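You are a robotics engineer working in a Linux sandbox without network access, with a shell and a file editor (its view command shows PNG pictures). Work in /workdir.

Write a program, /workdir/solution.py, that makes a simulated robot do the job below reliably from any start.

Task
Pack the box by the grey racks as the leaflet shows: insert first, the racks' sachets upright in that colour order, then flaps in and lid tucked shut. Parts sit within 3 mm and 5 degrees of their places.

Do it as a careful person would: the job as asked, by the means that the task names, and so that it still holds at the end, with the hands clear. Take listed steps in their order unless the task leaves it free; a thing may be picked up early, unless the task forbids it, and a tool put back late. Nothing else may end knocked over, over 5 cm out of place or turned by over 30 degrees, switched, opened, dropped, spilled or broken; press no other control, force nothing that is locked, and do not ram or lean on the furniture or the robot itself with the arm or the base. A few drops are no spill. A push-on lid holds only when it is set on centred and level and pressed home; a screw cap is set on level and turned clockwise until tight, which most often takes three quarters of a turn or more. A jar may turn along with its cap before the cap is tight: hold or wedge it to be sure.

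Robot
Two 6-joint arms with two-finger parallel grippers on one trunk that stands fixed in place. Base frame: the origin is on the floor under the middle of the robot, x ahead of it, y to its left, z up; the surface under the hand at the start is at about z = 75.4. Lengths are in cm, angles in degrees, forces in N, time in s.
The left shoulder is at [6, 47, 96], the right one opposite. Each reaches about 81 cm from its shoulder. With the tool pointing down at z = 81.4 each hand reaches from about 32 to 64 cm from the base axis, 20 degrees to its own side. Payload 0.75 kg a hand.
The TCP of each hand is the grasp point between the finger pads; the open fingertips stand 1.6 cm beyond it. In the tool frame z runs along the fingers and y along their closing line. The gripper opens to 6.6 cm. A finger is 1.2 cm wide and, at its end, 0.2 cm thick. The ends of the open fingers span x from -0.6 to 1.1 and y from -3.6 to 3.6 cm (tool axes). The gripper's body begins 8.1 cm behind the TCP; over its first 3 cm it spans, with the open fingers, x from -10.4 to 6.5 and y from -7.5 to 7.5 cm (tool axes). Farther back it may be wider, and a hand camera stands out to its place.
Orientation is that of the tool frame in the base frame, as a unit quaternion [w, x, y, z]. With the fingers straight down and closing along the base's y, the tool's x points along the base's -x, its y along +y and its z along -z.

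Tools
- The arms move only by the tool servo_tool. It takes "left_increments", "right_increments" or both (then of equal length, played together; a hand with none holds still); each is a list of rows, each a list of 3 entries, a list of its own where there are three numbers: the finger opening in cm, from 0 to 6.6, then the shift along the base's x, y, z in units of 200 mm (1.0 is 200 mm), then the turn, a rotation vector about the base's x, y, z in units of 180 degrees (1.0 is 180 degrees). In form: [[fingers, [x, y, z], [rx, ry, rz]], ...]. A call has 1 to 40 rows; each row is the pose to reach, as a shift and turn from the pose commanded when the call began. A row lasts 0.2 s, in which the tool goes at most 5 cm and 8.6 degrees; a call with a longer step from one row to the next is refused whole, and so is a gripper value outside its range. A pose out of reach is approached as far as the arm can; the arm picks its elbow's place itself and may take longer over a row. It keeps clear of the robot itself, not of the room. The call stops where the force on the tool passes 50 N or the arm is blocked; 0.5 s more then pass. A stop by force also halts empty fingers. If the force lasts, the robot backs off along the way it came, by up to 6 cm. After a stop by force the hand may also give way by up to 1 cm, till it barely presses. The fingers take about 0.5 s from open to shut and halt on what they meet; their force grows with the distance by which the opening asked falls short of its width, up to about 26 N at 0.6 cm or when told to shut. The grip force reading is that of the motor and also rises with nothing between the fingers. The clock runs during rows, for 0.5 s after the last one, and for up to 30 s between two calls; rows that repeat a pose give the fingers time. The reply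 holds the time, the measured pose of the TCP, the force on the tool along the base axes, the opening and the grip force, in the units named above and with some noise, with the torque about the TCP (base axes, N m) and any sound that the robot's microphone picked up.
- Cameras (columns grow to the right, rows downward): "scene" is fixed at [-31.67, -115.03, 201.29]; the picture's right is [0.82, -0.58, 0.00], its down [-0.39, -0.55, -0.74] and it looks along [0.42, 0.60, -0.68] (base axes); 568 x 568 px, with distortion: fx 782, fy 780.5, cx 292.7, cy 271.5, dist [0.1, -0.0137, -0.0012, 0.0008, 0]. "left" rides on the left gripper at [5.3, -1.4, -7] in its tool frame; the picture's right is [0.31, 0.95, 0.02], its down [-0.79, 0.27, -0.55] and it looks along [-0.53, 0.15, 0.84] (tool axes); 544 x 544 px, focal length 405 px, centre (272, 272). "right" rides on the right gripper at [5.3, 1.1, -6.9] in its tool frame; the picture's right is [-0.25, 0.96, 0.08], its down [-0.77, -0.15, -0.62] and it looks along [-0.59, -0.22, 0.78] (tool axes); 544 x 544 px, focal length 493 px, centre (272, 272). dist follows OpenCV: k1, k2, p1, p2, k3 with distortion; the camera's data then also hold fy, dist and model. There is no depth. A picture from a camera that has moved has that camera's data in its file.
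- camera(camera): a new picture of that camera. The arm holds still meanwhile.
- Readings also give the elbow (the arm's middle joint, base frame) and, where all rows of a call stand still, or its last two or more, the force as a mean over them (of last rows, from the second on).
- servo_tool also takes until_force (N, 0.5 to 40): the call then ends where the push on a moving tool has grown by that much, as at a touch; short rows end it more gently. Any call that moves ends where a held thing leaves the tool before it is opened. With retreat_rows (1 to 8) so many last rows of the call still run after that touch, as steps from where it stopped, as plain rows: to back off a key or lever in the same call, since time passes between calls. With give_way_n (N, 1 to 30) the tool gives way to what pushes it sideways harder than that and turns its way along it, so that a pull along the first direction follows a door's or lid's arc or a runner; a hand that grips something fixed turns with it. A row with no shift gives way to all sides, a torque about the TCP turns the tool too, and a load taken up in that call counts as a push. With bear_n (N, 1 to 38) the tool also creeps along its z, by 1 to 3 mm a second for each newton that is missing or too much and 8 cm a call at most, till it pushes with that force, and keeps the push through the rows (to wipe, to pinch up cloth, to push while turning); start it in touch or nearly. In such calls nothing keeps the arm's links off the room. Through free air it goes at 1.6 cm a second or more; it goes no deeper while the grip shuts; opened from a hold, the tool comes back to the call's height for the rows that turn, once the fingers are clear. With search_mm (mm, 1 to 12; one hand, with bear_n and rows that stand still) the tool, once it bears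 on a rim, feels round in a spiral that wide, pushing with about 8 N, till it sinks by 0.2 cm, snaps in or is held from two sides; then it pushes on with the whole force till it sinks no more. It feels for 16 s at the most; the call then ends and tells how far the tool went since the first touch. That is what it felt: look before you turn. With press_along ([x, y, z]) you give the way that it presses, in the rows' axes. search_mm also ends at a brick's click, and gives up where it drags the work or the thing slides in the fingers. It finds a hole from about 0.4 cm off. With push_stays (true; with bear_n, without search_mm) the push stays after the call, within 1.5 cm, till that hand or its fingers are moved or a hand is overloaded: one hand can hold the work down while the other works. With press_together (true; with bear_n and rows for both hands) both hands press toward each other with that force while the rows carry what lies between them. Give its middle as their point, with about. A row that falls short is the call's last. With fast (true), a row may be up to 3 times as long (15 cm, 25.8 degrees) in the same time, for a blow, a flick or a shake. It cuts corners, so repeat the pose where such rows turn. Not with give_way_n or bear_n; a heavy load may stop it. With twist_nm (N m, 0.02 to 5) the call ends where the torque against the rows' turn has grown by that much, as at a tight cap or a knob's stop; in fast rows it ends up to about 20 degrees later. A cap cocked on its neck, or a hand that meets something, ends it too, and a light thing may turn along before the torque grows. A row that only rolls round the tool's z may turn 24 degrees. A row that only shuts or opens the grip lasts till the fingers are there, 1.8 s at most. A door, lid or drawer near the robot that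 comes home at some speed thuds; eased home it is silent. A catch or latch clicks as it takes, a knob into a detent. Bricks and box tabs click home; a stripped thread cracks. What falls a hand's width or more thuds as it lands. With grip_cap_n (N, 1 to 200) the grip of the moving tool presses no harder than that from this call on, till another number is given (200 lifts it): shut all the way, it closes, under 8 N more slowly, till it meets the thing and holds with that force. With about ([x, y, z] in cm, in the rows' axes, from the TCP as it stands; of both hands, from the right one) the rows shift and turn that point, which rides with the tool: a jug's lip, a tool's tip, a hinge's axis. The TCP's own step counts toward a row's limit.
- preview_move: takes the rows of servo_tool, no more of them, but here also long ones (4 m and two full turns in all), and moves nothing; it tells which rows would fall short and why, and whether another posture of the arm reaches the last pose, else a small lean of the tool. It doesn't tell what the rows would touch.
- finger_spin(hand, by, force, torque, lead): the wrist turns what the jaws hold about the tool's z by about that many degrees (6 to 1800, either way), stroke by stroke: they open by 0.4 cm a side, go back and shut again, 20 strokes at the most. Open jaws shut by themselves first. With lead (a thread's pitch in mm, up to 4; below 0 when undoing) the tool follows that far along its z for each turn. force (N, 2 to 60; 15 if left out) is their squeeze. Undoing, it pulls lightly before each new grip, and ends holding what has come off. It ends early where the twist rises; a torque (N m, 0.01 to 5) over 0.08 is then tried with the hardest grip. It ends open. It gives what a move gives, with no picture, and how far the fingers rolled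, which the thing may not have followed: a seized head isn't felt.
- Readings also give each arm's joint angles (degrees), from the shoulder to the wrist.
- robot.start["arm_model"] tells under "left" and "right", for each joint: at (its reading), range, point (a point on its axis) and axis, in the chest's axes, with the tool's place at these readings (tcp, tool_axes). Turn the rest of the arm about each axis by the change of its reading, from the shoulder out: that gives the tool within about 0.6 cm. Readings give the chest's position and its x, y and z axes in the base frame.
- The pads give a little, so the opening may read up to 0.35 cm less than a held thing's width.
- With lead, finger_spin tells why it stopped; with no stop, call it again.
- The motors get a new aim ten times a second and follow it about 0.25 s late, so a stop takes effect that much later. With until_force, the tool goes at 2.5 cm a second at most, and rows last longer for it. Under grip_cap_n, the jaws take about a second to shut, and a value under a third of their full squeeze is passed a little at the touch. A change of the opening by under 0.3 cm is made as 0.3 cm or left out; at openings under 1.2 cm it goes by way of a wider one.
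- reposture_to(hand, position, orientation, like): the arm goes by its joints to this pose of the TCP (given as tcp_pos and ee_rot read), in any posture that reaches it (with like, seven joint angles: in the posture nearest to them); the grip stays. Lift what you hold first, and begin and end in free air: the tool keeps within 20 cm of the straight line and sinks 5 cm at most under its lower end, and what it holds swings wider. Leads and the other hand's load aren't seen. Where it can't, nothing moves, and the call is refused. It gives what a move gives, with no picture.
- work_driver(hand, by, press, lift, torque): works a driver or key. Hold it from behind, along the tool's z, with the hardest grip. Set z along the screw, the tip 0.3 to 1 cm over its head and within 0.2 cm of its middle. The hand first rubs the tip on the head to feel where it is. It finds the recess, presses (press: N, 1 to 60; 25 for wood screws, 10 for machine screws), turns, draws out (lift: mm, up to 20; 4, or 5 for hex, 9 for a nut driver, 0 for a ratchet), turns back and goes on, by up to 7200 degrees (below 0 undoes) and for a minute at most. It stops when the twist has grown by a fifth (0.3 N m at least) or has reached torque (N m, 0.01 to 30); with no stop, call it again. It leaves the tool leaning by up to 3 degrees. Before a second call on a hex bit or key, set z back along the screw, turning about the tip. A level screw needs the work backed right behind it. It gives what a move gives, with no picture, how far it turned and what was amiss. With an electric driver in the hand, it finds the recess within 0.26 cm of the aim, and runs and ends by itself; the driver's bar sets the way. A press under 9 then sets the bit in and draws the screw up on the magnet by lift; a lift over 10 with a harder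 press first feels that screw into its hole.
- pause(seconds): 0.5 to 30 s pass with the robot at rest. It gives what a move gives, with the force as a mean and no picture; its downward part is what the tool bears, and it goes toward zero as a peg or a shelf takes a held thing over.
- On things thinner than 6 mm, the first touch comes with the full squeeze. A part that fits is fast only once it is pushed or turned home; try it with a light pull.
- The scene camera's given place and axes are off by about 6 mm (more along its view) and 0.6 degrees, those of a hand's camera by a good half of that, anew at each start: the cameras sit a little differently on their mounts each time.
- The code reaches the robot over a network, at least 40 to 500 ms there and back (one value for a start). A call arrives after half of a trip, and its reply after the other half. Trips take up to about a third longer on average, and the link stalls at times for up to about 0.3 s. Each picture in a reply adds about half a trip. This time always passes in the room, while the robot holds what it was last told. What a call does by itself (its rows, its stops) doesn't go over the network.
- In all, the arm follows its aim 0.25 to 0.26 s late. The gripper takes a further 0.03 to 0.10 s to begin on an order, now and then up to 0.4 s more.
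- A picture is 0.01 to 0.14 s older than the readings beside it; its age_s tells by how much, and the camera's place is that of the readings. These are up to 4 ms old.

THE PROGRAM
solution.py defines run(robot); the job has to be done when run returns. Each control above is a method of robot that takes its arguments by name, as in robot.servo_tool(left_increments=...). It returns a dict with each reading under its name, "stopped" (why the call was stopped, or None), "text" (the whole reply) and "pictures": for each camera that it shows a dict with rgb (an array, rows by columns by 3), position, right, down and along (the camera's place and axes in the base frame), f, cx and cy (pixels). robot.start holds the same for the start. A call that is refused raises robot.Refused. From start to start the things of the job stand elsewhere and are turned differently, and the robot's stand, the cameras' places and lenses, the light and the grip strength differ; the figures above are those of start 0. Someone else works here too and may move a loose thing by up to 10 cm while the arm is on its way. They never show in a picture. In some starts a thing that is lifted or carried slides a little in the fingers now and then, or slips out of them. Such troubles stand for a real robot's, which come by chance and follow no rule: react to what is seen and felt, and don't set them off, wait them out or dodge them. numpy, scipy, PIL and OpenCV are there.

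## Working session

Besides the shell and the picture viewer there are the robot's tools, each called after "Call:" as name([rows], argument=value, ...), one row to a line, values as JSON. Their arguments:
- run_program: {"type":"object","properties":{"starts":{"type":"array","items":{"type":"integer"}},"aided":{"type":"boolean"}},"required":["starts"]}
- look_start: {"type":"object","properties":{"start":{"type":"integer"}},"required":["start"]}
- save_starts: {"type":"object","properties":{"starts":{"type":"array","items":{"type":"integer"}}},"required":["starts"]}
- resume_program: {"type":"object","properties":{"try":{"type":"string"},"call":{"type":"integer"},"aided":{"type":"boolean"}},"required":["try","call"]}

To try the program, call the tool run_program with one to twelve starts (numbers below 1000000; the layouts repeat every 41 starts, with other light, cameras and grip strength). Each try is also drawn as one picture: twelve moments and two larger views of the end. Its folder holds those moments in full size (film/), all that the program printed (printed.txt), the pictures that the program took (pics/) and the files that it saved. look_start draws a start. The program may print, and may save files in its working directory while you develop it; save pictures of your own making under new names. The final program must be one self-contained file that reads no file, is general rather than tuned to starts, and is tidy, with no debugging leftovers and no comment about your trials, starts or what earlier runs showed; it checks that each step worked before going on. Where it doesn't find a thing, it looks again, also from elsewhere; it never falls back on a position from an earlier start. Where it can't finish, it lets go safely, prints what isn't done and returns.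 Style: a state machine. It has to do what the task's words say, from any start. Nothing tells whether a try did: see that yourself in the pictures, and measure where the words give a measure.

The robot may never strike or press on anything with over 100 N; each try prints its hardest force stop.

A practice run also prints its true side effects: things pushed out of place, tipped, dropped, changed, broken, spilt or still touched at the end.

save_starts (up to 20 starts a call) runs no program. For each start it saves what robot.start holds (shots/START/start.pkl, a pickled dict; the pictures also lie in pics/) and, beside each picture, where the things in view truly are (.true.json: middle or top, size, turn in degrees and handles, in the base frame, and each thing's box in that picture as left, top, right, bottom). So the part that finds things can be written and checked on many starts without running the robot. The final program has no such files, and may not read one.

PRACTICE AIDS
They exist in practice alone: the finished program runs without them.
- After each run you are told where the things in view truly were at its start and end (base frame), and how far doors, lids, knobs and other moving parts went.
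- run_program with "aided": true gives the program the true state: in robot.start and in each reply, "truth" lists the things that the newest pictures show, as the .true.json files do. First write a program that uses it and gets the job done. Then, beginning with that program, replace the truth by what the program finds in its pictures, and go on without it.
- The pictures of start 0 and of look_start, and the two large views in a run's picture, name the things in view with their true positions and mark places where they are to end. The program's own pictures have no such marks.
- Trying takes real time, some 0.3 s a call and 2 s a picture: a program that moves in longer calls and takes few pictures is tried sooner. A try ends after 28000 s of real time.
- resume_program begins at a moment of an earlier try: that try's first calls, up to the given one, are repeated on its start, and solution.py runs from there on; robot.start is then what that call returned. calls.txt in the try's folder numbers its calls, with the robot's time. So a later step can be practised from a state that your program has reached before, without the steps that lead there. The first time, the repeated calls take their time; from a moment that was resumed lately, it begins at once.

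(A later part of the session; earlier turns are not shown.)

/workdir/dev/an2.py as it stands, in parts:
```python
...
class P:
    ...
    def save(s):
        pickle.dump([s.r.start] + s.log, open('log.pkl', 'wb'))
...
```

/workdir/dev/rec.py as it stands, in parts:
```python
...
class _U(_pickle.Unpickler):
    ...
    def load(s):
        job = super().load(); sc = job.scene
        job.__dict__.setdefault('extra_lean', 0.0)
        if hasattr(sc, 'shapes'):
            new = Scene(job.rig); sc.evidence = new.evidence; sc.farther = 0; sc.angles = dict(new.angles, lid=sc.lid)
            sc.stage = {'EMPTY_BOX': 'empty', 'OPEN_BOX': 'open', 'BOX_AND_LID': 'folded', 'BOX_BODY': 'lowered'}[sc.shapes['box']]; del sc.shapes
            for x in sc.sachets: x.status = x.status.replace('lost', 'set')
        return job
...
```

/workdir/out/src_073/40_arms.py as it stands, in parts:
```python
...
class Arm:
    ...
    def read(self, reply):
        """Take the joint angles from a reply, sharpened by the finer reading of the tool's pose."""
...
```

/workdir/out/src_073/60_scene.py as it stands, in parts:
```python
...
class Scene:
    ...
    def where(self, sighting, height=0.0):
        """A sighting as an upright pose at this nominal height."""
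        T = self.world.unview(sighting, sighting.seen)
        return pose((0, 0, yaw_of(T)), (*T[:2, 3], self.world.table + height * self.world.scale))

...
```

Call:
run_program(starts=[40,322,323,324,325,326,328,329,330,331,332,333])

```text
start 40: the program ran to its end; ended at 810 s after 490 calls; force stops 0; side effects: none; picture: runs/073_start40/film.png
truly, at the start (base frame, cm): variety box middle [41.9, 10.4, 77.3], turned -15.0 degrees; slotted insert middle [52.0, 32.9, 75.4], turned -103.0 degrees; orange sachet middle [39.8, -3.0, 77.7]; orange sachet middle [40.6, -5.9, 77.7]; lemon sachet middle [32.5, 37.8, 77.7]; lemon sachet middle [34.5, 32.1, 77.7]; apple sachet middle [36.3, 26.4, 77.7]; apple sachet middle [42.3, -8.6, 77.7]; berry sachet middle [42.0, -14.8, 77.7]; berry sachet middle [35.4, 29.3, 77.7]; grape sachet middle [33.1, 34.8, 77.7]; grape sachet middle [41.5, -11.8, 77.7]; variety box tuck flap middle [44.2, 19.0, 90.4], turned to 62.0 degrees (shut 10.0, open 80.0); variety box left dust flap middle [34.9, 12.5, 81.5], turned to 118.0 degrees (shut 0.0, open 150.0); variety box lid middle [43.8, 17.2, 85.1], turned to 115.0 degrees (shut 0.0, open 115.0); variety box right dust flap middle [49.0, 8.7, 81.5], turned to 118.0 degrees (shut 0.0, open 150.0)
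truly, at the end (base frame, cm): variety box middle [38.5, 7.5, 77.3], turned -60.0 degrees; slotted insert middle [38.6, 7.5, 75.6], turned -60.0 degrees; orange sachet middle [36.0, 12.4, 77.3]; orange sachet middle [36.5, 11.1, 77.3]; lemon sachet middle [37.1, 10.1, 77.3]; lemon sachet middle [37.7, 9.1, 77.3]; apple sachet middle [38.3, 8.0, 77.3]; apple sachet middle [38.8, 7.0, 77.3]; berry sachet middle [40.0, 4.8, 77.3]; berry sachet middle [39.6, 5.8, 77.3]; grape sachet middle [40.7, 3.9, 77.3]; grape sachet middle [41.2, 2.7, 77.3]; sachet rack middle [34.5, 32.1, 75.5], turned -73.0 degrees; sachet rack middle [41.0, -8.9, 75.5], turned -81.0 degrees; variety box tuck flap middle [34.3, 5.2, 79.6], turned to 10.0 degrees (shut 10.0, open 80.0); leaflet middle [54.8, -17.1, 87.9], turned -87.0 degrees
truly, parts that move: variety box tuck flap turns from 10 (shut) to 80 (open) degrees: 62 at the start, -0.8 to 80 on the way, 10 at the end; variety box left dust flap turns from 0 (shut) to 150 (open) degrees: 118 at the start, -0 to 126.9 on the way, 0.9 at the end; variety box lid turns from 0 (shut) to 115 (open) degrees: 115 at the start, -0 to 115.4 on the way, -0 at the end; variety box right dust flap turns from 0 (shut) to 150 (open) degrees: 118 at the start, -0 to 118 on the way, 0.9 at the end
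The box is packed and shut.

start 322: the program ran to its end; ended at 821 s after 483 calls; force stops 0; side effects: none; picture: runs/073_start322/film.png
truly, at the start (base frame, cm): variety box middle [48.0, -4.0, 78.0], turned -79.0 degrees; slotted insert middle [55.3, 14.5, 76.1], turned -78.0 degrees; orange sachet middle [39.8, -19.6, 78.5]; orange sachet middle [42.3, 17.8, 78.5]; lemon sachet middle [37.6, -25.5, 78.5]; lemon sachet middle [36.5, -28.5, 78.5]; apple sachet middle [39.2, 15.5, 78.5]; apple sachet middle [35.4, -31.4, 78.5]; berry sachet middle [37.7, -22.3, 78.5]; berry sachet middle [41.3, 11.7, 78.5]; grape sachet middle [39.7, 8.8, 78.5]; grape sachet middle [43.1, 20.8, 78.5]; variety box right dust flap middle [49.7, -11.4, 82.5], turned to 118.0 degrees (shut 0.0, open 150.0); variety box left dust flap middle [46.8, 3.5, 82.5], turned to 118.0 degrees (shut 0.0, open 150.0); variety box tuck flap middle [57.1, -2.2, 91.7], turned to 62.0 degrees (shut 10.0, open 80.0); variety box lid middle [55.2, -2.6, 86.2], turned to 115.0 degrees (shut 0.0, open 115.0)
truly, at the end (base frame, cm): variety box middle [39.1, -2.8, 78.0], turned -90.0 degrees; slotted insert middle [39.2, -2.7, 76.3], turned -89.0 degrees; orange sachet middle [39.0, 1.7, 78.1]; orange sachet middle [39.1, 2.9, 78.1]; lemon sachet middle [39.2, 0.5, 78.1]; lemon sachet middle [39.2, -0.9, 78.1]; apple sachet middle [39.2, -1.9, 78.1]; apple sachet middle [39.3, -3.5, 78.1]; berry sachet middle [39.2, -5.9, 78.1]; berry sachet middle [39.3, -4.6, 78.1]; grape sachet middle [39.2, -8.3, 78.1]; grape sachet middle [39.2, -7.0, 78.1]; sachet rack middle [37.3, -25.4, 76.2], turned -109.0 degrees; leaflet middle [52.5, -38.1, 88.7], turned -104.0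 degrees; sachet rack middle [41.4, 14.8, 76.2], turned -106.0 degrees; variety box left dust flap middle [39.3, 3.0, 81.4], turned to 0.9 degrees (shut 0.0, open 150.0)
truly, parts that move: variety box right dust flap turns from 0 (shut) to 150 (open) degrees: 118 at the start, -0 to 128.6 on the way, 0.9 at the end; variety box left dust flap turns from 0 (shut) to 150 (open) degrees: 118 at the start, -0 to 121.2 on the way, 0.9 at the end; variety box tuck flap turns from 10 (shut) to 80 (open) degrees: 62 at the start, -1.3 to 64.2 on the way, 10 at the end; variety box lid turns from 0 (shut) to 115 (open) degrees: 115 at the start, -0 to 115.5 on the way, -0 at the end
The box is packed and shut.

start 323: the program ran to its end; ended at 968 s after 514 calls; force stops 0; side effects: none; picture: runs/073_start323/film.png
truly, at the start (base frame, cm): variety box middle [51.7, -0.7, 77.8], turned -80.0 degrees; slotted insert middle [56.7, 21.8, 75.8], turned -84.0 degrees; orange sachet middle [49.6, -15.9, 78.2]; orange sachet middle [48.0, -18.9, 78.2]; lemon sachet middle [45.1, 15.0, 78.2]; lemon sachet middle [45.4, 11.8, 78.2]; apple sachet middle [43.1, 25.9, 78.2]; apple sachet middle [44.7, 18.1, 78.2]; berry sachet middle [47.3, -28.4, 78.2]; berry sachet middle [47.5, -25.2, 78.2]; grape sachet middle [44.4, 21.3, 78.2]; grape sachet middle [48.1, -22.1, 78.2]; variety box left dust flap middle [50.6, 7.0, 82.3], turned to 118.0 degrees (shut 0.0, open 150.0); sachet rack middle [44.7, 18.1, 75.9], turned -84.0 degrees; variety box tuck flap middle [61.0, 1.1, 91.7], turned to 62.0 degrees (shut 10.0, open 80.0); variety box lid middle [59.1, 0.7, 86.1], turned to 115.0 degrees (shut 0.0, open 115.0)
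truly, at the end (base frame, cm): variety box middle [49.9, -3.2, 77.7], turned -62.0 degrees; slotted insert middle [49.8, -3.2, 76.0], turned -62.0 degrees; orange sachet middle [47.3, 2.2, 77.8]; orange sachet middle [47.9, 0.9, 77.8]; lemon sachet middle [48.5, -0.3, 77.8]; lemon sachet middle [49.0, -1.5, 77.8]; apple sachet middle [49.7, -2.6, 77.8]; apple sachet middle [50.3, -3.9, 77.8]; berry sachet middle [51.3, -5.9, 77.8]; berry sachet middle [50.8, -5.0, 77.8]; grape sachet middle [51.8, -7.2, 77.8]; grape sachet middle [52.6, -8.4, 77.8]; sachet rack middle [44.7, 18.1, 75.9], turned -84.0 degrees; sachet rack middle [47.8, -22.0, 75.9], turned -94.0 degrees; variety box left dust flap middle [47.3, 2.1, 81.1], turned to 0.9 degrees (shut 0.0, open 150.0); variety box tuck flap middle [45.4, -5.6, 80.3], turned to 10.0 degrees (shut 10.0, open 80.0)
truly, parts that move: variety box left dust flap turns from 0 (shut) to 150 (open) degrees: 118 at the start, -0 to 126.6 on the way, 0.9 at the end; variety box tuck flap turns from 10 (shut) to 80 (open) degrees: 62 at the start, 0.7 to 62.4 on the way, 10 at the end; variety box lid turns from 0 (shut) to 115 (open) degrees: 115 at the start, -0 to 115.7 on the way, -0 at the end; variety box right dust flap turns from 0 (shut) to 150 (open) degrees: 117.4 at the start, -0 to 118.7 on the way, 0.9 at the end
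The box is packed and shut.

start 324: the program ran to its end; ended at 860 s after 487 calls; force stops 0; side effects: none; picture: runs/073_start324/film.png
truly, at the start (base frame, cm): variety box middle [49.8, 2.3, 78.1], turned -117.0 degrees; slotted insert middle [50.6, 20.3, 76.2], turned -109.0 degrees; orange sachet middle [36.7, 15.4, 78.6]; orange sachet middle [37.3, 18.4, 78.6]; lemon sachet middle [37.8, 21.4, 78.6]; lemon sachet middle [35.2, -27.9, 78.6]; apple sachet middle [35.6, 9.3, 78.6]; apple sachet middle [34.7, -31.0, 78.6]; berry sachet middle [35.5, -21.7, 78.6]; berry sachet middle [36.9, -18.8, 78.6]; grape sachet middle [36.2, 12.3, 78.6]; grape sachet middle [35.8, -24.9, 78.6]; variety box right dust flap middle [46.6, -4.5, 82.5], turned to 118.0 degrees (shut 0.0, open 150.0); sachet rack middle [36.7, 15.4, 76.2], turned -100.0 degrees; variety box tuck flap middle [58.0, -1.9, 91.7], turned to 62.0 degrees (shut 10.0, open 80.0); variety box lid middle [56.3, -1.0, 86.2], turned to 115.0 degrees (shut 0.0, open 115.0)
truly, at the end (base frame, cm): variety box middle [38.2, -2.4, 78.1], turned -90.0 degrees; slotted insert middle [38.1, -2.5, 76.3], turned -90.0 degrees; orange sachet middle [38.1, 1.9, 78.1]; orange sachet middle [38.1, 3.2, 78.1]; lemon sachet middle [38.3, 0.6, 78.1]; lemon sachet middle [38.2, -0.8, 78.1]; apple sachet middle [38.2, -1.9, 78.1]; apple sachet middle [38.1, -3.1, 78.1]; berry sachet middle [38.3, -5.7, 78.1]; berry sachet middle [38.1, -4.6, 78.1]; grape sachet middle [38.2, -6.8, 78.1]; grape sachet middle [38.0, -8.1, 78.1]; sachet rack middle [35.8, -24.9, 76.2], turned -100.0 degrees; sachet rack middle [36.7, 15.4, 76.2], turned -100.0 degrees; variety box left dust flap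 middle [38.4, 3.3, 81.4], turned to 0.9 degrees (shut 0.0, open 150.0); leaflet middle [54.1, -33.9, 89.3], turned -87.0 degrees
truly, parts that move: variety box right dust flap turns from 0 (shut) to 150 (open) degrees: 118 at the start, -0 to 118 on the way, 0.9 at the end; variety box tuck flap turns from 10 (shut) to 80 (open) degrees: 62 at the start, -4.4 to 75.9 on the way, 10 at the end; variety box lid turns from 0 (shut) to 115 (open) degrees: 115 at the start, -0 to 115.8 on the way, -0 at the end; variety box left dust flap turns from 0 (shut) to 150 (open) degrees: 118 at the start, -0 to 118 on the way, 0.9 at the end
The box is packed and shut.

start 325: the program ran to its end; ended at 805 s after 474 calls; force stops 0; side effects: none; picture: runs/073_start325/film.png
truly, at the start (base frame, cm): variety box middle [44.7, 4.9, 78.3], turned -17.0 degrees; slotted insert middle [53.0, 24.6, 76.3], turned -103.0 degrees; orange sachet middle [35.4, 21.8, 78.8]; orange sachet middle [36.6, 24.7, 78.8]; lemon sachet middle [34.2, 18.8, 78.8]; lemon sachet middle [37.1, -10.5, 78.8]; apple sachet middle [37.7, 27.7, 78.8]; apple sachet middle [32.3, -18.7, 78.8]; berry sachet middle [34.0, -15.7, 78.8]; berry sachet middle [36.6, -13.6, 78.8]; grape sachet middle [38.8, -7.5, 78.8]; grape sachet middle [39.6, 30.4, 78.8]; variety box left dust flap middle [37.4, 7.5, 82.8], turned to 118.0 degrees (shut 0.0, open 150.0); variety box tuck flap middle [47.5, 14.1, 92.3], turned to 62.0 degrees (shut 10.0, open 80.0); variety box lid middle [47.0, 12.2, 86.7], turned to 115.0 degrees (shut 0.0, open 115.0); variety box right dust flap middle [52.2, 2.9, 82.8], turned to 118.0 degrees (shut 0.0, open 150.0)
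truly, at the end (base frame, cm): variety box middle [41.0, 4.9, 78.3], turned -73.0 degrees; slotted insert middle [41.1, 4.8, 76.5], turned -73.0 degrees; orange sachet middle [39.6, 9.0, 78.3]; orange sachet middle [39.3, 10.3, 78.3]; lemon sachet middle [40.2, 7.8, 78.3]; lemon sachet middle [40.5, 6.6, 78.3]; apple sachet middle [41.0, 5.3, 78.3]; apple sachet middle [41.3, 4.0, 78.3]; berry sachet middle [42.1, 1.6, 78.3]; berry sachet middle [41.8, 2.8, 78.3]; grape sachet middle [43.0, -0.7, 78.3]; grape sachet middle [42.5, 0.6, 78.3]; sachet rack middle [36.6, 24.7, 76.4], turned -112.0 degrees; sachet rack middle [36.0, -13.2, 76.4], turned -122.0 degrees; leaflet middle [52.8, -26.6, 90.5], turned -93.0 degrees; variety box left dust flap middle [39.5, 10.6, 81.7], turned to 0.9 degrees (shut 0.0, open 150.0)
truly, parts that move: variety box left dust flap turns from 0 (shut) to 150 (open) degrees: 118 at the start, -0 to 121.2 on the way, 0.9 at the end; variety box tuck flap turns from 10 (shut) to 80 (open) degrees: 62 at the start, -2.2 to 67.5 on the way, 9.9 at the end; variety box lid turns from 0 (shut) to 115 (open) degrees: 115 at the start, -0 to 115.4 on the way, -0 at the end; variety box right dust flap turns from 0 (shut) to 150 (open) degrees: 118 at the start, -0 to 118 on the way, 0.9 at the end
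The box is packed and shut.

start 326: the program ran to its end; ended at 1106 s after 541 calls; force stops 0; side effects: none; picture: runs/073_start326/film.png
truly, at the start (base frame, cm): variety box middle [43.9, 11.1, 77.4], turned -92.0 degrees; slotted insert middle [50.3, 31.1, 75.4], turned -80.0 degrees; orange sachet middle [37.5, 26.4, 77.9]; orange sachet middle [35.5, -10.9, 77.9]; lemon sachet middle [36.6, 29.6, 77.9]; lemon sachet middle [35.9, -7.7, 77.9]; apple sachet middle [36.1, 32.7, 77.9]; apple sachet middle [36.7, -1.4, 77.9]; berry sachet middle [38.5, 23.4, 77.9]; berry sachet middle [34.2, 35.6, 77.9]; grape sachet middle [35.2, -14.0, 77.9]; grape sachet middle [36.3, -4.5, 77.9]; variety box right dust flap middle [43.9, 3.3, 82.0], turned to 118.0 degrees (shut 0.0, open 150.0); variety box tuck flap middle [53.4, 10.8, 91.5], turned to 62.0 degrees (shut 10.0, open 80.0); variety box lid middle [51.5, 10.8, 85.8], turned to 115.0 degrees (shut 0.0, open 115.0); sachet rack middle [35.9, -7.7, 75.5], turned -97.0 degrees
truly, at the end (base frame, cm): variety box middle [40.3, 9.1, 77.4], turned -59.0 degrees; slotted insert middle [40.4, 9.3, 75.6], turned -59.0 degrees; orange sachet middle [37.3, 14.6, 77.5]; orange sachet middle [37.9, 13.2, 77.5]; lemon sachet middle [38.7, 12.2, 77.5]; lemon sachet middle [39.3, 11.0, 77.5]; apple sachet middle [39.9, 9.9, 77.5]; apple sachet middle [40.6, 8.7, 77.5]; berry sachet middle [42.0, 6.5, 77.5]; berry sachet middle [41.3, 7.5, 77.5]; grape sachet middle [43.3, 4.3, 77.5]; grape sachet middle [42.5, 5.4, 77.5]; sachet rack middle [36.6, 29.6, 75.5], turned -81.0 degrees; sachet rack middle [35.9, -7.7, 75.5], turned -97.0 degrees; leaflet middle [53.5, -20.8, 89.6],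 turned -89.0 degrees; variety box tuck flap middle [35.9, 6.5, 80.0], turned to 9.9 degrees (shut 10.0, open 80.0)
truly, parts that move: variety box right dust flap turns from 0 (shut) to 150 (open) degrees: 118 at the start, -0 to 123.4 on the way, 0.9 at the end; variety box tuck flap turns from 10 (shut) to 80 (open) degrees: 62 at the start, -0.1 to 80 on the way, 9.9 at the end; variety box lid turns from 0 (shut) to 115 (open) degrees: 115 at the start, -0 to 115.6 on the way, -0 at the end; variety box left dust flap turns from 0 (shut) to 150 (open) degrees: 118 at the start, -0 to 130.4 on the way, 0.9 at the end
The box is packed and shut.

start 328: the program ran to its end; ended at 927 s after 513 calls; force stops 0; side effects: none; picture: runs/073_start328/film.png
truly, at the start (base frame, cm): variety box middle [42.1, -5.0, 78.7], turned -96.0 degrees; slotted insert middle [48.4, 19.1, 76.7], turned 73.0 degrees; orange sachet middle [34.6, 16.8, 79.1]; orange sachet middle [32.5, -28.4, 79.1]; lemon sachet middle [35.6, 19.8, 79.1]; lemon sachet middle [31.4, -31.3, 79.1]; apple sachet middle [34.8, -22.6, 79.1]; apple sachet middle [33.7, -25.5, 79.1]; berry sachet middle [35.9, -19.7, 79.1]; grape sachet middle [33.6, 13.9, 79.1]; grape sachet middle [37.5, 22.4, 79.1]; variety box left dust flap middle [43.1, 2.5, 83.1], turned to 118.0 degrees (shut 0.0, open 150.0); variety box tuck flap middle [51.3, -6.0, 92.4], turned to 62.0 degrees (shut 10.0, open 80.0); variety box lid middle [49.4, -5.8, 86.8], turned to 115.0 degrees (shut 0.0, open 115.0); variety box right dust flap middle [41.5, -12.6, 83.1], turned to 118.0 degrees (shut 0.0, open 150.0); leaflet middle [48.4, -34.2, 89.1], turned -90.0 degrees
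truly, at the end (base frame, cm): variety box middle [35.5, 0.5, 78.7], turned -86.0 degrees; slotted insert middle [35.6, 0.7, 76.9], turned 94.0 degrees; orange sachet middle [35.2, 6.4, 78.7]; orange sachet middle [35.2, 5.2, 78.7]; lemon sachet middle [35.4, 3.8, 78.7]; lemon sachet middle [35.5, 2.6, 78.7]; apple sachet middle [35.6, 1.2, 78.7]; apple sachet middle [35.6, 0.0, 78.7]; berry sachet middle [35.7, -1.2, 78.7]; berry sachet middle [35.9, -2.7, 78.7]; grape sachet middle [36.0, -5.3, 78.7]; grape sachet middle [35.9, -3.9, 78.6]; leaflet middle [48.4, -34.2, 89.1], turned -90.0 degrees; sachet rack middle [33.7, -25.5, 76.8], turned -111.0 degrees; sachet rack middle [35.6, 19.8, 76.8], turned -109.0 degrees; variety box left dust flap middle [35.3, 6.3, 82.0], turned to 0.9 degrees (shut 0.0, open 150.0)
truly, parts that move: variety box left dust flap turns from 0 (shut) to 150 (open) degrees: 118 at the start, -0 to 118 on the way, 0.9 at the end; variety box tuck flap turns from 10 (shut) to 80 (open) degrees: 62 at the start, -6.7 to 68 on the way, 10.1 at the end; variety box lid turns from 0 (shut) to 115 (open) degrees: 115 at the start, -0 to 115.5 on the way, -0 at the end; variety box right dust flap turns from 0 (shut) to 150 (open) degrees: 118 at the start, -0 to 119.6 on the way, 0.9 at the end; rear open box tuck flap turns from 10 (shut) to 80 (open) degrees: 62 at the start, 62 to 62 on the way, 62 at the end; rear open box lid turns from 0 (shut) to 115 (open) degrees: 115 at the start, 115 to 115 on the way, 115 at the end
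The box is packed and shut.

start 329: the program ran to its end; ended at 942 s after 519 calls; force stops 0; side effects: none; picture: runs/073_start329/film.png
truly, at the start (base frame, cm): variety box middle [46.2, 0.6, 78.4], turned -103.0 degrees; slotted insert middle [52.3, 17.6, 76.4], turned -111.0 degrees; orange sachet middle [41.9, -23.1, 78.9]; orange sachet middle [38.9, 26.8, 78.9]; lemon sachet middle [39.1, 17.4, 78.9]; lemon sachet middle [39.1, 20.6, 78.9]; apple sachet middle [39.2, 14.3, 78.9]; apple sachet middle [43.1, -25.9, 78.9]; berry sachet middle [37.3, 23.7, 78.9]; berry sachet middle [39.5, -17.3, 78.9]; grape sachet middle [44.3, -28.8, 78.9]; grape sachet middle [40.7, -20.2, 78.9]; variety box right dust flap middle [44.8, -6.9, 82.9], turned to 118.0 degrees (shut 0.0, open 150.0); sachet rack middle [39.0, 20.6, 76.5], turned -89.0 degrees; variety box tuck flap middle [55.4, -1.5, 92.1], turned to 62.0 degrees (shut 10.0, open 80.0); variety box lid middle [53.5, -1.1, 86.6], turned to 115.0 degrees (shut 0.0, open 115.0)
truly, at the end (base frame, cm): variety box middle [42.5, -0.3, 78.4], turned -82.0 degrees; slotted insert middle [42.4, -0.4, 76.6], turned -82.0 degrees; orange sachet middle [41.8, 4.1, 78.4]; orange sachet middle [41.6, 5.3, 78.4]; lemon sachet middle [42.1, 1.6, 78.4]; lemon sachet middle [41.9, 2.8, 78.4]; apple sachet middle [42.3, 0.2, 78.4]; apple sachet middle [42.6, -1.1, 78.4]; berry sachet middle [42.8, -2.4, 78.4]; berry sachet middle [43.0, -3.7, 78.4]; grape sachet middle [43.3, -6.0, 78.4]; grape sachet middle [43.1, -4.8, 78.4]; sachet rack middle [39.0, 20.6, 76.5], turned -89.0 degrees; sachet rack middle [41.9, -23.1, 76.5], turned -67.0 degrees; variety box left dust flap middle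 [41.9, 5.5, 81.7], turned to 0.9 degrees (shut 0.0, open 150.0); leaflet middle [57.7, -32.2, 89.5], turned -92.0 degrees
truly, parts that move: variety box right dust flap turns from 0 (shut) to 150 (open) degrees: 118 at the start, -0 to 118 on the way, 0.9 at the end; variety box tuck flap turns from 10 (shut) to 80 (open) degrees: 62 at the start, -3 to 80 on the way, 9.9 at the end; variety box lid turns from 0 (shut) to 115 (open) degrees: 115 at the start, -0 to 115.9 on the way, -0 at the end; variety box left dust flap turns from 0 (shut) to 150 (open) degrees: 118 at the start, -0 to 118 on the way, 0.9 at the end; rear open box tuck flap turns from 10 (shut) to 80 (open) degrees: 62 at the start, 62 to 62 on the way, 62 at the end
take_sachet: the right hand was stopped: stopped in row 4 (right hand): the held thing left the tool; the commanded pose is now the measured one
The box is packed and shut.

start 330: the program ran to its end; ended at 939 s after 571 calls; force stops 0; side effects: none; picture: runs/073_start330/film.png
truly, at the start (base frame, cm): variety box middle [44.2, -3.0, 78.7], turned -90.0 degrees; slotted insert middle [49.6, 15.2, 76.7], turned -86.0 degrees; orange sachet middle [35.2, -19.6, 79.1]; orange sachet middle [36.9, 22.6, 79.1]; lemon sachet middle [37.1, 16.3, 79.1]; lemon sachet middle [37.8, 10.1, 79.1]; apple sachet middle [35.9, -16.6, 79.1]; apple sachet middle [37.2, 13.2, 79.1]; berry sachet middle [34.5, -22.6, 79.1]; berry sachet middle [36.5, -13.5, 79.1]; grape sachet middle [37.0, 19.4, 79.1]; grape sachet middle [33.8, -25.7, 79.1]; variety box right dust flap middle [44.4, -10.6, 83.1], turned to 118.0 degrees (shut 0.0, open 150.0); variety box left dust flap middle [44.5, 4.6, 83.1], turned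 to 118.0 degrees (shut 0.0, open 150.0); variety box tuck flap middle [53.5, -3.1, 92.4], turned to 62.0 degrees (shut 10.0, open 80.0); sachet rack middle [37.1, 16.3, 76.8], turned -88.0 degrees
truly, at the end (base frame, cm): variety box middle [41.3, -1.2, 78.7], turned -83.0 degrees; slotted insert middle [41.3, -1.3, 76.9], turned -83.0 degrees; orange sachet middle [40.6, 3.0, 78.7]; orange sachet middle [40.7, 4.3, 78.7]; lemon sachet middle [41.0, 1.8, 78.7]; lemon sachet middle [41.2, 0.5, 78.7]; apple sachet middle [41.4, -1.9, 78.7]; apple sachet middle [41.2, -0.8, 78.7]; berry sachet middle [41.8, -4.4, 78.7]; berry sachet middle [41.6, -3.3, 78.7]; grape sachet middle [41.9, -5.7, 78.7]; grape sachet middle [42.0, -6.9, 78.7]; leaflet middle [49.4, -34.9, 90.6], turned -88.0 degrees; sachet rack middle [35.2, -19.6, 76.8], turned -103.0 degrees; sachet rack middle [37.1, 16.3, 76.8], turned -88.0 degrees; variety box left dust flap middle [40.9, 4.5, 82.0], turned to 0.9 degrees (shut 0.0, open 150.0)
truly, parts that move: variety box right dust flap turns from 0 (shut) to 150 (open) degrees: 118 at the start, -0 to 118 on the way, 0.9 at the end; variety box left dust flap turns from 0 (shut) to 150 (open) degrees: 118 at the start, -0 to 118 on the way, 0.9 at the end; variety box tuck flap turns from 10 (shut) to 80 (open) degrees: 62 at the start, -3.6 to 80 on the way, 10.1 at the end; variety box lid turns from 0 (shut) to 115 (open) degrees: 115 at the start, -0 to 115.5 on the way, -0 at the end
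check_lid: the box has moved
The box is packed and shut.

start 331: the program ran to its end; ended at 838 s after 520 calls; force stops 0; side effects: none; picture: runs/073_start331/film.png
truly, at the start (base frame, cm): variety box middle [46.7, 7.5, 78.2], turned -74.0 degrees; slotted insert middle [47.5, 31.7, 76.2], turned -88.0 degrees; orange sachet middle [32.3, 27.7, 78.7]; orange sachet middle [37.9, -11.9, 78.7]; lemon sachet middle [37.2, -2.5, 78.7]; lemon sachet middle [32.2, 21.5, 78.7]; apple sachet middle [37.5, -8.7, 78.7]; apple sachet middle [37.4, -5.6, 78.7]; berry sachet middle [31.8, 30.9, 78.7]; berry sachet middle [32.4, 34.0, 78.7]; grape sachet middle [32.2, 24.6, 78.7]; grape sachet middle [37.8, -15.0, 78.7]; sachet rack middle [37.5, -8.7, 76.3], turned -87.0 degrees; variety box right dust flap middle [49.1, 0.2, 82.6], turned to 118.0 degrees (shut 0.0, open 150.0); leaflet middle [53.1, -25.1, 88.8], turned -95.0 degrees; variety box lid middle [53.9, 9.5, 86.4], turned to 115.0 degrees (shut 0.0, open 115.0)
truly, at the end (base frame, cm): variety box middle [36.6, 8.2, 78.2], turned -62.0 degrees; slotted insert middle [36.7, 8.1, 76.4], turned -62.0 degrees; orange sachet middle [33.9, 13.3, 78.2]; orange sachet middle [34.5, 12.0, 78.2]; lemon sachet middle [35.6, 9.8, 78.2]; lemon sachet middle [35.2, 11.0, 78.2]; apple sachet middle [36.9, 7.6, 78.2]; apple sachet middle [36.4, 8.7, 78.2]; berry sachet middle [38.4, 5.4, 78.2]; berry sachet middle [37.7, 6.5, 78.2]; grape sachet middle [38.8, 4.3, 78.2]; grape sachet middle [39.5, 3.1, 78.2]; sachet rack middle [32.3, 27.7, 76.3], turned -91.0 degrees; sachet rack middle [37.5, -8.7, 76.3], turned -87.0 degrees; variety box left dust flap middle [34.1, 13.4, 81.5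], turned to 0.9 degrees (shut 0.0, open 150.0); variety box right dust flap middle [39.6, 3.2, 81.5], turned to 0.9 degrees (shut 0.0, open 150.0)
truly, parts that move: variety box right dust flap turns from 0 (shut) to 150 (open) degrees: 118 at the start, -0 to 118 on the way, 0.9 at the end; variety box lid turns from 0 (shut) to 115 (open) degrees: 115 at the start, -0 to 115.6 on the way, -0 at the end; variety box left dust flap turns from 0 (shut) to 150 (open) degrees: 118 at the start, -0 to 118 on the way, 0.9 at the end; variety box tuck flap turns from 10 (shut) to 80 (open) degrees: 62 at the start, -4.2 to 67.3 on the way, 9.9 at the end
The box is packed and shut.

start 332: the program ran to its end; ended at 723 s after 428 calls; force stops 0; side effects: none; picture: runs/073_start332/film.png
truly, at the start (base frame, cm): variety box middle [51.4, 3.2, 77.8], turned -66.0 degrees; slotted insert middle [61.7, 22.5, 75.9], turned -82.0 degrees; orange sachet middle [45.3, 19.4, 78.3]; orange sachet middle [46.3, -14.4, 78.3]; lemon sachet middle [49.4, 27.4, 78.3]; lemon sachet middle [48.7, -19.9, 78.3]; apple sachet middle [44.0, 16.7, 78.3]; apple sachet middle [49.9, -22.6, 78.3]; berry sachet middle [46.7, 22.0, 78.3]; berry sachet middle [45.1, -11.6, 78.3]; grape sachet middle [47.8, 24.9, 78.3]; grape sachet middle [47.5, -17.1, 78.3]; variety box left dust flap middle [48.6, 10.0, 82.1], turned to 118.0 degrees (shut 0.0, open 150.0); sachet rack middle [47.5, -17.1, 76.0], turned -67.0 degrees; sachet rack middle [46.7, 22.0, 76.0], turned -117.0 degrees; variety box tuck flap middle [59.6, 6.9, 91.0], turned to 62.0 degrees (shut 10.0, open 80.0)
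truly, at the end (base frame, cm): variety box middle [46.4, 2.4, 77.8], turned -90.0 degrees; slotted insert middle [46.3, 2.3, 76.1], turned -90.0 degrees; orange sachet middle [46.3, 8.1, 77.8]; orange sachet middle [46.3, 6.6, 77.8]; lemon sachet middle [46.4, 5.5, 77.8]; lemon sachet middle [46.3, 4.2, 77.8]; apple sachet middle [46.4, 3.0, 77.8]; apple sachet middle [46.3, 1.5, 77.8]; berry sachet middle [48.5, 9.3, 82.2]; berry sachet middle [45.1, -11.6, 78.3]; grape sachet middle [47.5, -17.1, 78.3]; variety box left dust flap middle [46.7, 9.7, 82.1], turned to 118.3 degrees (shut 0.0, open 150.0); variety box tuck flap middle [55.4, 2.3, 91.0], turned to 62.0 degrees (shut 10.0, open 80.0); variety box lid middle [53.5, 2.3, 85.7], turned to 115.2 degrees (shut 0.0, open 115.0); variety box right dust flap middle [46.6, -4.9, 82.1], turned to 118.0 degrees (shut 0.0, open 150.0); sachet rack middle [47.5, -17.1, 76.0], turned -67.0 degrees
truly, parts that move: variety box left dust flap turns from 0 (shut) to 150 (open) degrees: 118 at the start, 118 to 120.2 on the way, 118.3 at the end; variety box tuck flap turns from 10 (shut) to 80 (open) degrees: 62 at the start, 62 to 62 on the way, 62 at the end; variety box lid turns from 0 (shut) to 115 (open) degrees: 115 at the start, 115 to 115.2 on the way, 115.2 at the end; variety box right dust flap turns from 0 (shut) to 150 (open) degrees: 118 at the start, 118 to 118 on the way, 118 at the end; rear open box tuck flap turns from 10 (shut) to 80 (open) degrees: 62 at the start, 62 to 62 on the way, 62 at the end
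aim_sachet: the left hand was stopped: stopped in row 11 (left hand): the held thing left the tool; the commanded pose is now the measured one
check_sachet: the left hand has no room for a view
Not done: 4 of 10 sachets aren't packed; the lid isn't tucked shut.

start 333: the program ran to its end; ended at 920 s after 466 calls; force stops 0; side effects: none; picture: runs/073_start333/film.png
truly, at the start (base frame, cm): variety box middle [39.1, 8.9, 78.4], turned -103.0 degrees; slotted insert middle [49.8, 29.8, 76.5], turned -96.0 degrees; orange sachet middle [36.3, -18.8, 78.8]; orange sachet middle [38.7, -7.2, 78.8]; lemon sachet middle [38.0, -13.2, 78.8]; lemon sachet middle [38.2, 26.6, 78.8]; apple sachet middle [37.5, 35.4, 78.8]; apple sachet middle [36.6, -15.8, 78.8]; berry sachet middle [38.7, 32.5, 78.8]; berry sachet middle [37.6, 23.5, 78.8]; grape sachet middle [38.0, 29.5, 78.8]; grape sachet middle [38.0, -10.1, 78.8]; variety box tuck flap middle [47.7, 6.9, 91.4], turned to 62.0 degrees (shut 10.0, open 80.0); variety box right dust flap middle [37.7, 1.8, 82.6], turned to 118.0 degrees (shut 0.0, open 150.0); variety box lid middle [45.9, 7.3, 86.1], turned to 115.0 degrees (shut 0.0, open 115.0); variety box left dust flap middle [40.9, 15.8, 82.6], turned to 118.0 degrees (shut 0.0, open 150.0)
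truly, at the end (base frame, cm): variety box middle [38.9, 4.6, 78.4], turned -76.0 degrees; slotted insert middle [38.9, 4.5, 76.7], turned -76.0 degrees; orange sachet middle [37.9, 8.6, 78.4]; orange sachet middle [37.7, 9.8, 78.4]; lemon sachet middle [38.5, 6.2, 78.4]; lemon sachet middle [38.3, 7.4, 78.4]; apple sachet middle [38.7, 4.9, 78.3]; apple sachet middle [39.1, 3.9, 78.4]; berry sachet middle [39.3, 2.7, 78.4]; berry sachet middle [39.6, 1.6, 78.4]; grape sachet middle [39.8, 0.5, 78.4]; grape sachet middle [40.1, -0.7, 78.4]; sachet rack middle [38.0, 29.5, 76.6], turned -85.0 degrees; sachet rack middle [37.3, -13.0, 76.6], turned -103.0 degrees; leaflet middle [54.4, -22.7, 91.0], turned -81.0 degrees; variety box right dust flap middle [40.5, -0.7, 81.5], turned to 0.9 degrees (shut 0.0, open 150.0)
truly, parts that move: variety box tuck flap turns from 10 (shut) to 80 (open) degrees: 62 at the start, -0.5 to 65.1 on the way, 10.1 at the end; variety box right dust flap turns from 0 (shut) to 150 (open) degrees: 118 at the start, -0 to 118 on the way, 0.9 at the end; variety box lid turns from 0 (shut) to 115 (open) degrees: 115 at the start, -0 to 115.3 on the way, 0 at the end; variety box left dust flap turns from 0 (shut) to 150 (open) degrees: 118 at the start, -0 to 118 on the way, 0.9 at the end
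The box is packed and shut.
```

```bash
cd /workdir && ls runs/073_start332 runs/073_start332/film; ls runs/073_start332/pics | tail -42 | grep png | tr '\n' ' '; grep -n "left the tool" runs/073_start332/calls.txt | cut -c1-200; grep -l "truly" -r runs/073_start332 --include=*.txt --include=*.json | head
```

```text
runs/073_start332:
calls.txt
film
film.png
pics
printed.txt
solution.py

runs/073_start332/film:
00_0s.png
01_27s.png
02_73s.png
03_99s.png
04_127s.png
05_162s.png
06_231s.png
07_287s.png
08_360s.png
09_450s.png
10_619s.png
11_723s.png
430_left.png 436_right.png 438_right.png 441_left.png 443_left.png 445_left.png 447_left.png 449_left.png 451_left.png 454_left.png 456_left.png 457_right.png 459_left.png 461_left.png 463_left.png 465_left.png 467_left.png 469_left.png 471_left.png 473_left.png 474_right.png 
```

View /workdir/runs/073_start332/film.png

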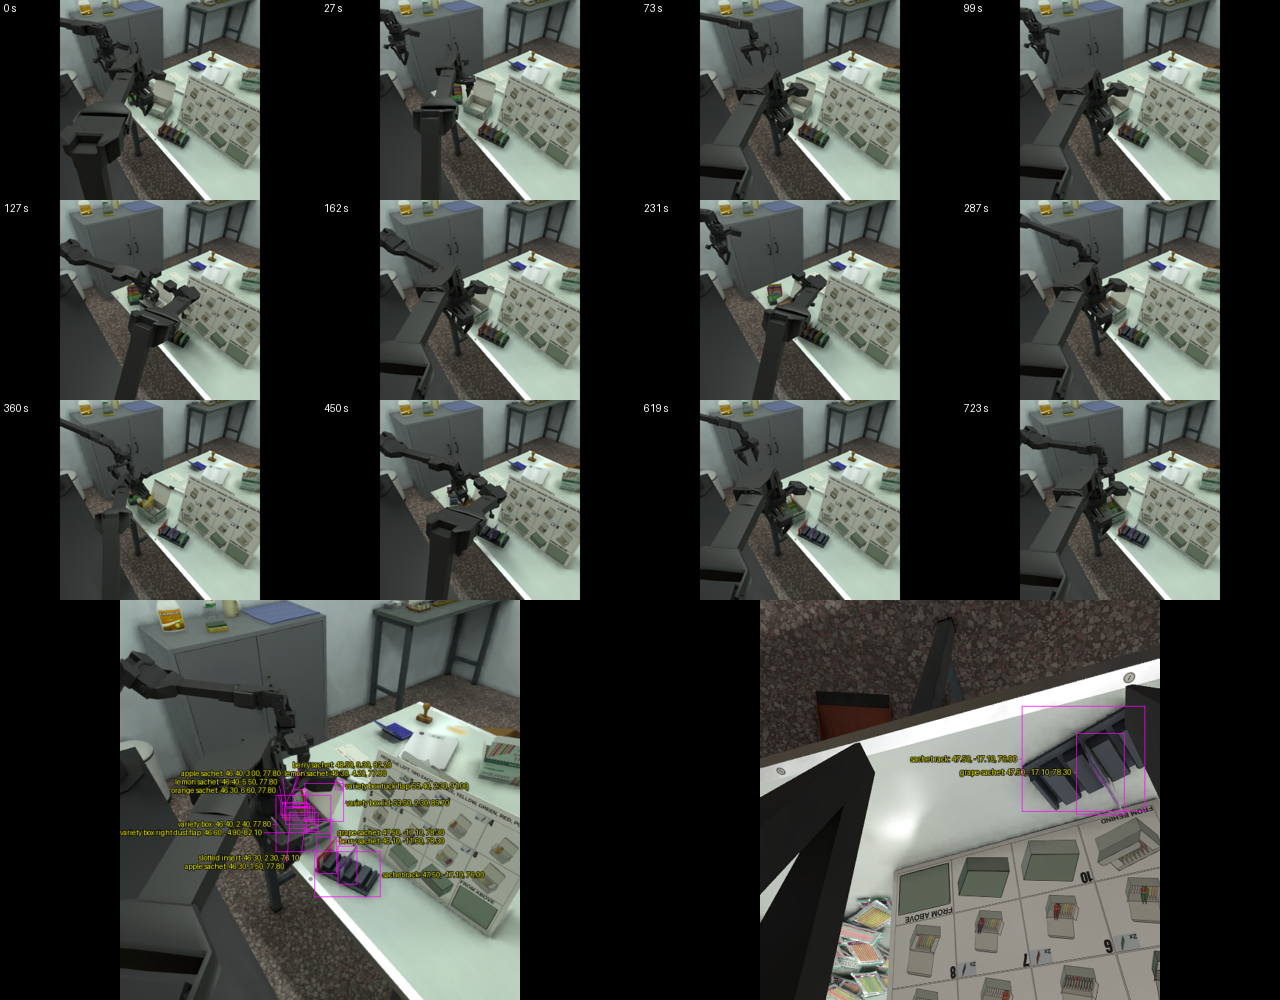

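```bash
cd /workdir && python3 - <<'EOF'
from PIL import Image
d='runs/073_start332/pics/'
n=['436_right','438_right','454_left','456_left']
M=Image.new('RGB',(1440,360))
for i,f in enumerate(n): M.paste(Image.open(d+f+'.png').convert('RGB').resize((360,360)),(360*i,0))
M.save('out/m.png')
EOF
echo "slips by state in full runs:"; cat runs/06*/printed.txt runs/07*/printed.txt | grep "left the tool" | grep -E "^[a-z_]+:" | cut -d: -f1 | sort | uniq -c; ls -d runs/06* runs/07* | wc -l; grep -l -E "^(aim|set)_sachet.*left the tool" runs/*/printed.txt
```

```text
slips by state in full runs:
      1 aim_sachet
      1 set_insert
      7 take_sachet
102
runs/073_start332/printed.txt
```

View /workdir/out/m.png

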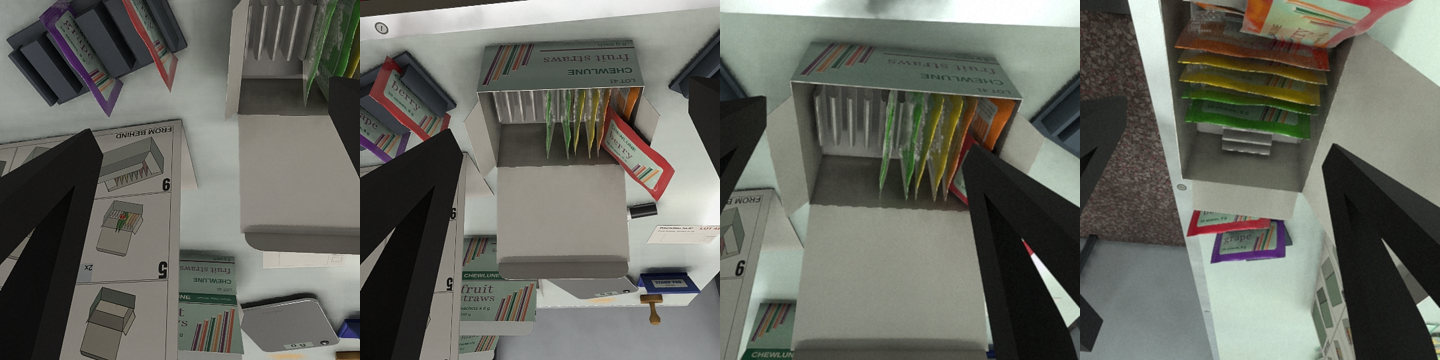

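```bash
cd /workdir && cat > dev/ends.py <<'EOF'
# lines: start, tuck flap height above box middle at the start, box x y yaw, insert x y yaw, ten sachets x y
import sys,numpy as np
for l in open(sys.argv[1]):
    v=np.array(l.split(),float);k=v[1]/13.6;out=[]
    for x,y,a in (v[2:5],v[5:8]):
        a=np.radians((a+180)%180-90);P=(v[8:].reshape(-1,2)-(x,y))@np.array([[np.cos(a),-np.sin(a)],[np.sin(a),np.cos(a)]])
        P=P[np.argsort(-P[:,1])];P[:,1]-=(4.5-np.arange(10))*1.268*k;out.append(np.hypot(*P.T).max())
    print('%d insert %.2f cm %d deg; worst sachet from box place %.2f, from its slot %.2f'%(v[0],np.hypot(*(v[5:7]-v[2:4])),(v[7]-v[4]+90)%180-90,*out))
EOF
cat > out/ends073.txt <<'EOF'
40 13.1 38.5 7.5 -60 38.6 7.5 -60 36.0 12.4 36.5 11.1 37.1 10.1 37.7 9.1 38.3 8.0 38.8 7.0 40.0 4.8 39.6 5.8 40.7 3.9 41.2 2.7
322 13.7 39.1 -2.8 -90 39.2 -2.7 -89 39.0 1.7 39.1 2.9 39.2 0.5 39.2 -0.9 39.2 -1.9 39.3 -3.5 39.2 -5.9 39.3 -4.6 39.2 -8.3 39.2 -7.0
323 13.9 49.9 -3.2 -62 49.8 -3.2 -62 47.3 2.2 47.9 0.9 48.5 -0.3 49.0 -1.5 49.7 -2.6 50.3 -3.9 51.3 -5.9 50.8 -5.0 51.8 -7.2 52.6 -8.4
324 13.6 38.2 -2.4 -90 38.1 -2.5 -90 38.1 1.9 38.1 3.2 38.3 0.6 38.2 -0.8 38.2 -1.9 38.1 -3.1 38.3 -5.7 38.1 -4.6 38.2 -6.8 38.0 -8.1
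325 14.0 41.0 4.9 -73 41.1 4.8 -73 39.6 9.0 39.3 10.3 40.2 7.8 40.5 6.6 41.0 5.3 41.3 4.0 42.1 1.6 41.8 2.8 43.0 -0.7 42.5 0.6
326 14.1 40.3 9.1 -59 40.4 9.3 -59 37.3 14.6 37.9 13.2 38.7 12.2 39.3 11.0 39.9 9.9 40.6 8.7 42.0 6.5 41.3 7.5 43.3 4.3 42.5 5.4
328 13.7 35.5 0.5 -86 35.6 0.7 94 35.2 6.4 35.2 5.2 35.4 3.8 35.5 2.6 35.6 1.2 35.6 0.0 35.7 -1.2 35.9 -2.7 36.0 -5.3 35.9 -3.9
329 13.7 42.5 -0.3 -82 42.4 -0.4 -82 41.8 4.1 41.6 5.3 42.1 1.6 41.9 2.8 42.3 0.2 42.6 -1.1 42.8 -2.4 43.0 -3.7 43.3 -6.0 43.1 -4.8
330 13.7 41.3 -1.2 -83 41.3 -1.3 -83 40.6 3.0 40.7 4.3 41.0 1.8 41.2 0.5 41.4 -1.9 41.2 -0.8 41.8 -4.4 41.6 -3.3 41.9 -5.7 42.0 -6.9
331 13.7 36.6 8.2 -62 36.7 8.1 -62 33.9 13.3 34.5 12.0 35.6 9.8 35.2 11.0 36.9 7.6 36.4 8.7 38.4 5.4 37.7 6.5 38.8 4.3 39.5 3.1
333 13.0 38.9 4.6 -76 38.9 4.5 -76 37.9 8.6 37.7 9.8 38.5 6.2 38.3 7.4 38.7 4.9 39.1 3.9 39.3 2.7 39.6 1.6 39.8 0.5 40.1 -0.7
EOF
python3 dev/ends.py out/ends073.txt; cat dev/leans.py | head -30
```

```text
40 insert 0.10 cm 0 deg; worst sachet from box place 0.28, from its slot 0.20
322 insert 0.14 cm 1 deg; worst sachet from box place 0.29, from its slot 0.19
323 insert 0.10 cm 0 deg; worst sachet from box place 0.29, from its slot 0.35
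324 insert 0.14 cm 0 deg; worst sachet from box place 0.31, from its slot 0.23
325 insert 0.14 cm 0 deg; worst sachet from box place 0.32, from its slot 0.24
326 insert 0.22 cm 0 deg; worst sachet from box place 0.43, from its slot 0.27
328 insert 0.22 cm 0 deg; worst sachet from box place 0.24, from its slot 0.27
329 insert 0.14 cm 0 deg; worst sachet from box place 0.24, from its slot 0.21
330 insert 0.10 cm 0 deg; worst sachet from box place 0.28, from its slot 0.21
331 insert 0.14 cm 0 deg; worst sachet from box place 0.30, from its slot 0.23
333 insert 0.10 cm 0 deg; worst sachet from box place 0.29, from its slot 0.20
import sys,glob,pickle,numpy as np,re
d=sorted(glob.glob('/workdir/runs/'+sys.argv[1]+'*'))[0];L=pickle.load(open(d+'/log.pkl','rb'));N=open(d+'/notes.txt').read()
S={int(c):s for c,s in re.findall(r'\[(\d+) \d+s\] == (\w+ ?\d?)',N)};st='';last=np.full(10,99.)
a0,a1=(int(v) for v in (sys.argv[2:4] or (0,9999)))
for c,(n,kw,r) in enumerate(L):
    T=r.get('truth') or [];b=[t for t in T if t['name']=='variety box']
    if b and a0<=c<=a1:
        b=b[0];k=b['size'][0]/14;a=np.radians(b['yaw']+90);R=np.array([[np.cos(a),-np.sin(a),0],[np.sin(a),np.cos(a),0],[0,0,1]]);now=last.copy()
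        for t in T:
            if t['name'].endswith('sachet'):
                C=(np.array(t['corners']+[t['centre']])-b['centre'])@R;i=int(round(4.5-C[4,1]/1.268/k))
                if 0<=i<10 and abs(C[4,0])<2 and abs(C[4,2])<.7:
                    c4=C[:4];now[i]=np.degrees(np.linalg.lstsq(np.c_[c4[:,[2,0]],np.ones(4)],c4[:,1],rcond=None)[0][0]) if np.abs(c4[:,2]-C[4,2]).min()>2.3 else 0
        ch=np.abs(now-last)>1.2
        if ch.any(): print(c,'%.0fs'%r.get('time_s',0),st[:3]+st[-1],*['%d:%.0f'%(i,now[i]) for i in np.flatnonzero(ch)],end=' | ');last[ch]=now[ch]
    st=S.get(c,st)
print('END',last.round())
```

```bash
cd /workdir && python3 - <<'EOF'
import pickle
L=pickle.load(open('runs/072_start312/log.pkl','rb'))
T=[r['truth'] for _,_,r in L if r.get('truth')]
print([t for t in T[0] if t['name'].endswith('sachet')][0])
print([t for r in T[::-1] for t in r if t['name'].endswith('sachet')][0])
print([t for t in T[0] if 'insert' in t['name']][0])
EOF
cat > dev/leans2.py <<'EOF'
import sys,glob,pickle,numpy as np,re
def leans(T):
    b=[t for t in T if t['name']=='variety box'];now=np.full(10,np.nan)
    if not b: return now
    b=b[0];k=b['size'][0]/14;a=np.radians(b['yaw']+90);R=np.array([[np.cos(a),-np.sin(a),0],[np.sin(a),np.cos(a),0],[0,0,1]])
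    for t in T:
        if t['name'].endswith('sachet'):
            C=(np.array(t['corners']+[t['centre']])-b['centre'])@R;i=int(round(4.5-C[4,1]/1.268/k))
            if 0<=i<10 and abs(C[4,0])<2 and abs(C[4,2])<.7:
                c4=C[:4];now[i]=np.degrees(np.linalg.lstsq(np.c_[c4[:,[2,0]],np.ones(4)],c4[:,1],rcond=None)[0][0]) if np.abs(c4[:,2]-C[4,2]).min()>2.3 else 0
    return now
if __name__=='__main__':
  for d in sorted(glob.glob('/workdir/runs/'+sys.argv[1]+'*')):
    L=pickle.load(open(d+'/log.pkl','rb'));N=open(d+'/notes.txt').read();cf=int(re.search(r'\[(\d+) \d+s\] == fold_flaps',N)[1]);last=np.full(10,np.nan);o=[]
    for c,(n,kw,r) in enumerate(L):
        now=leans(r.get('truth') or []);last=np.where(np.isnan(now),last,now)
        if c in(cf,len(L)-1): o.append(' '.join('%2.0f'%v for v in last))
    print(d[-3:],' | '.join(o))
EOF
python3 dev/leans2.py 072
```

```text
{'name': 'orange sachet', 'centre': [37.3, -18.8, 79.5], 'corners': [[32.7, -18.8, 77.7], [32.7, -19.0, 76.6], [41.8, -18.8, 76.6], [41.8, -18.7, 77.7]], 'top_z': 82.4}
{'name': 'orange sachet', 'centre': [36.9, 4.7, 79.0], 'corners': [[32.4, 4.5, 81.9], [41.4, 4.4, 81.9], [41.4, 4.9, 76.2], [32.4, 5.1, 76.2]], 'top_z': 81.9}
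{'name': 'slotted insert', 'centre': [50.6, 18.2, 77.1], 'size': [13.1, 9.6, 2.6], 'yaw': -110.0, 'tilt': 0, 'foot_top_z': [75.8, 78.4]}
310 -2 -5  0 -6  0 -5  0  0  9  9 | -3 -8  0 -9 -3 -8 -0  0  9  8
311 -4 -3 -3 -5  4  3 -3 -5  6  5 | -5 -4 -3 -6  7  5 -2 -7  7  6
312  6  0 -3  0  0  0  0  8  0  3 |  7 -6 -2  1  0  0  0  8  0  4
313  0 -9 -3  0  4 -5 -6  7  9  6 |  0 -9 -4  0  4 -5 -6  8  9  7
314  0  0 -5  0  0  0 -5  3  4  0 |  0  2 -6  1  1  1 -6  2  5  0
315 -5 -5 -5  0 -3  0 -2  0  9  3 | -7 -6 -7  0 -5 -2  0  0  8  2
316  0 -3  0 -3  0 -3  0 -5  9  0 |  0 -6  0 -5  0 -4 -0 -6  8  0
317 -7 -6 -6  0  7  0 -2  2  7  0 | -7 -7 -6  0  8  0 -5  2  8  2
318 -4 -7 -7  0 -5 -6  0 -4  8  0 | -6 -7 -7  0 -6 -7  0 -6  8  0
319  0  0  0  0  0  0  0  0  0  0 |  0 -0  0  0  0  0 -0  0  0  5
320  9  2  3 -7  7 -5  0  5  9  7 |  8  0  4 -7  8  0  0  5  9  7
321 -8 -9 -6 -6  0  0 -6  9  6  6 | -8 -9 -7 -7 -2  4 -7  9  8  9
```

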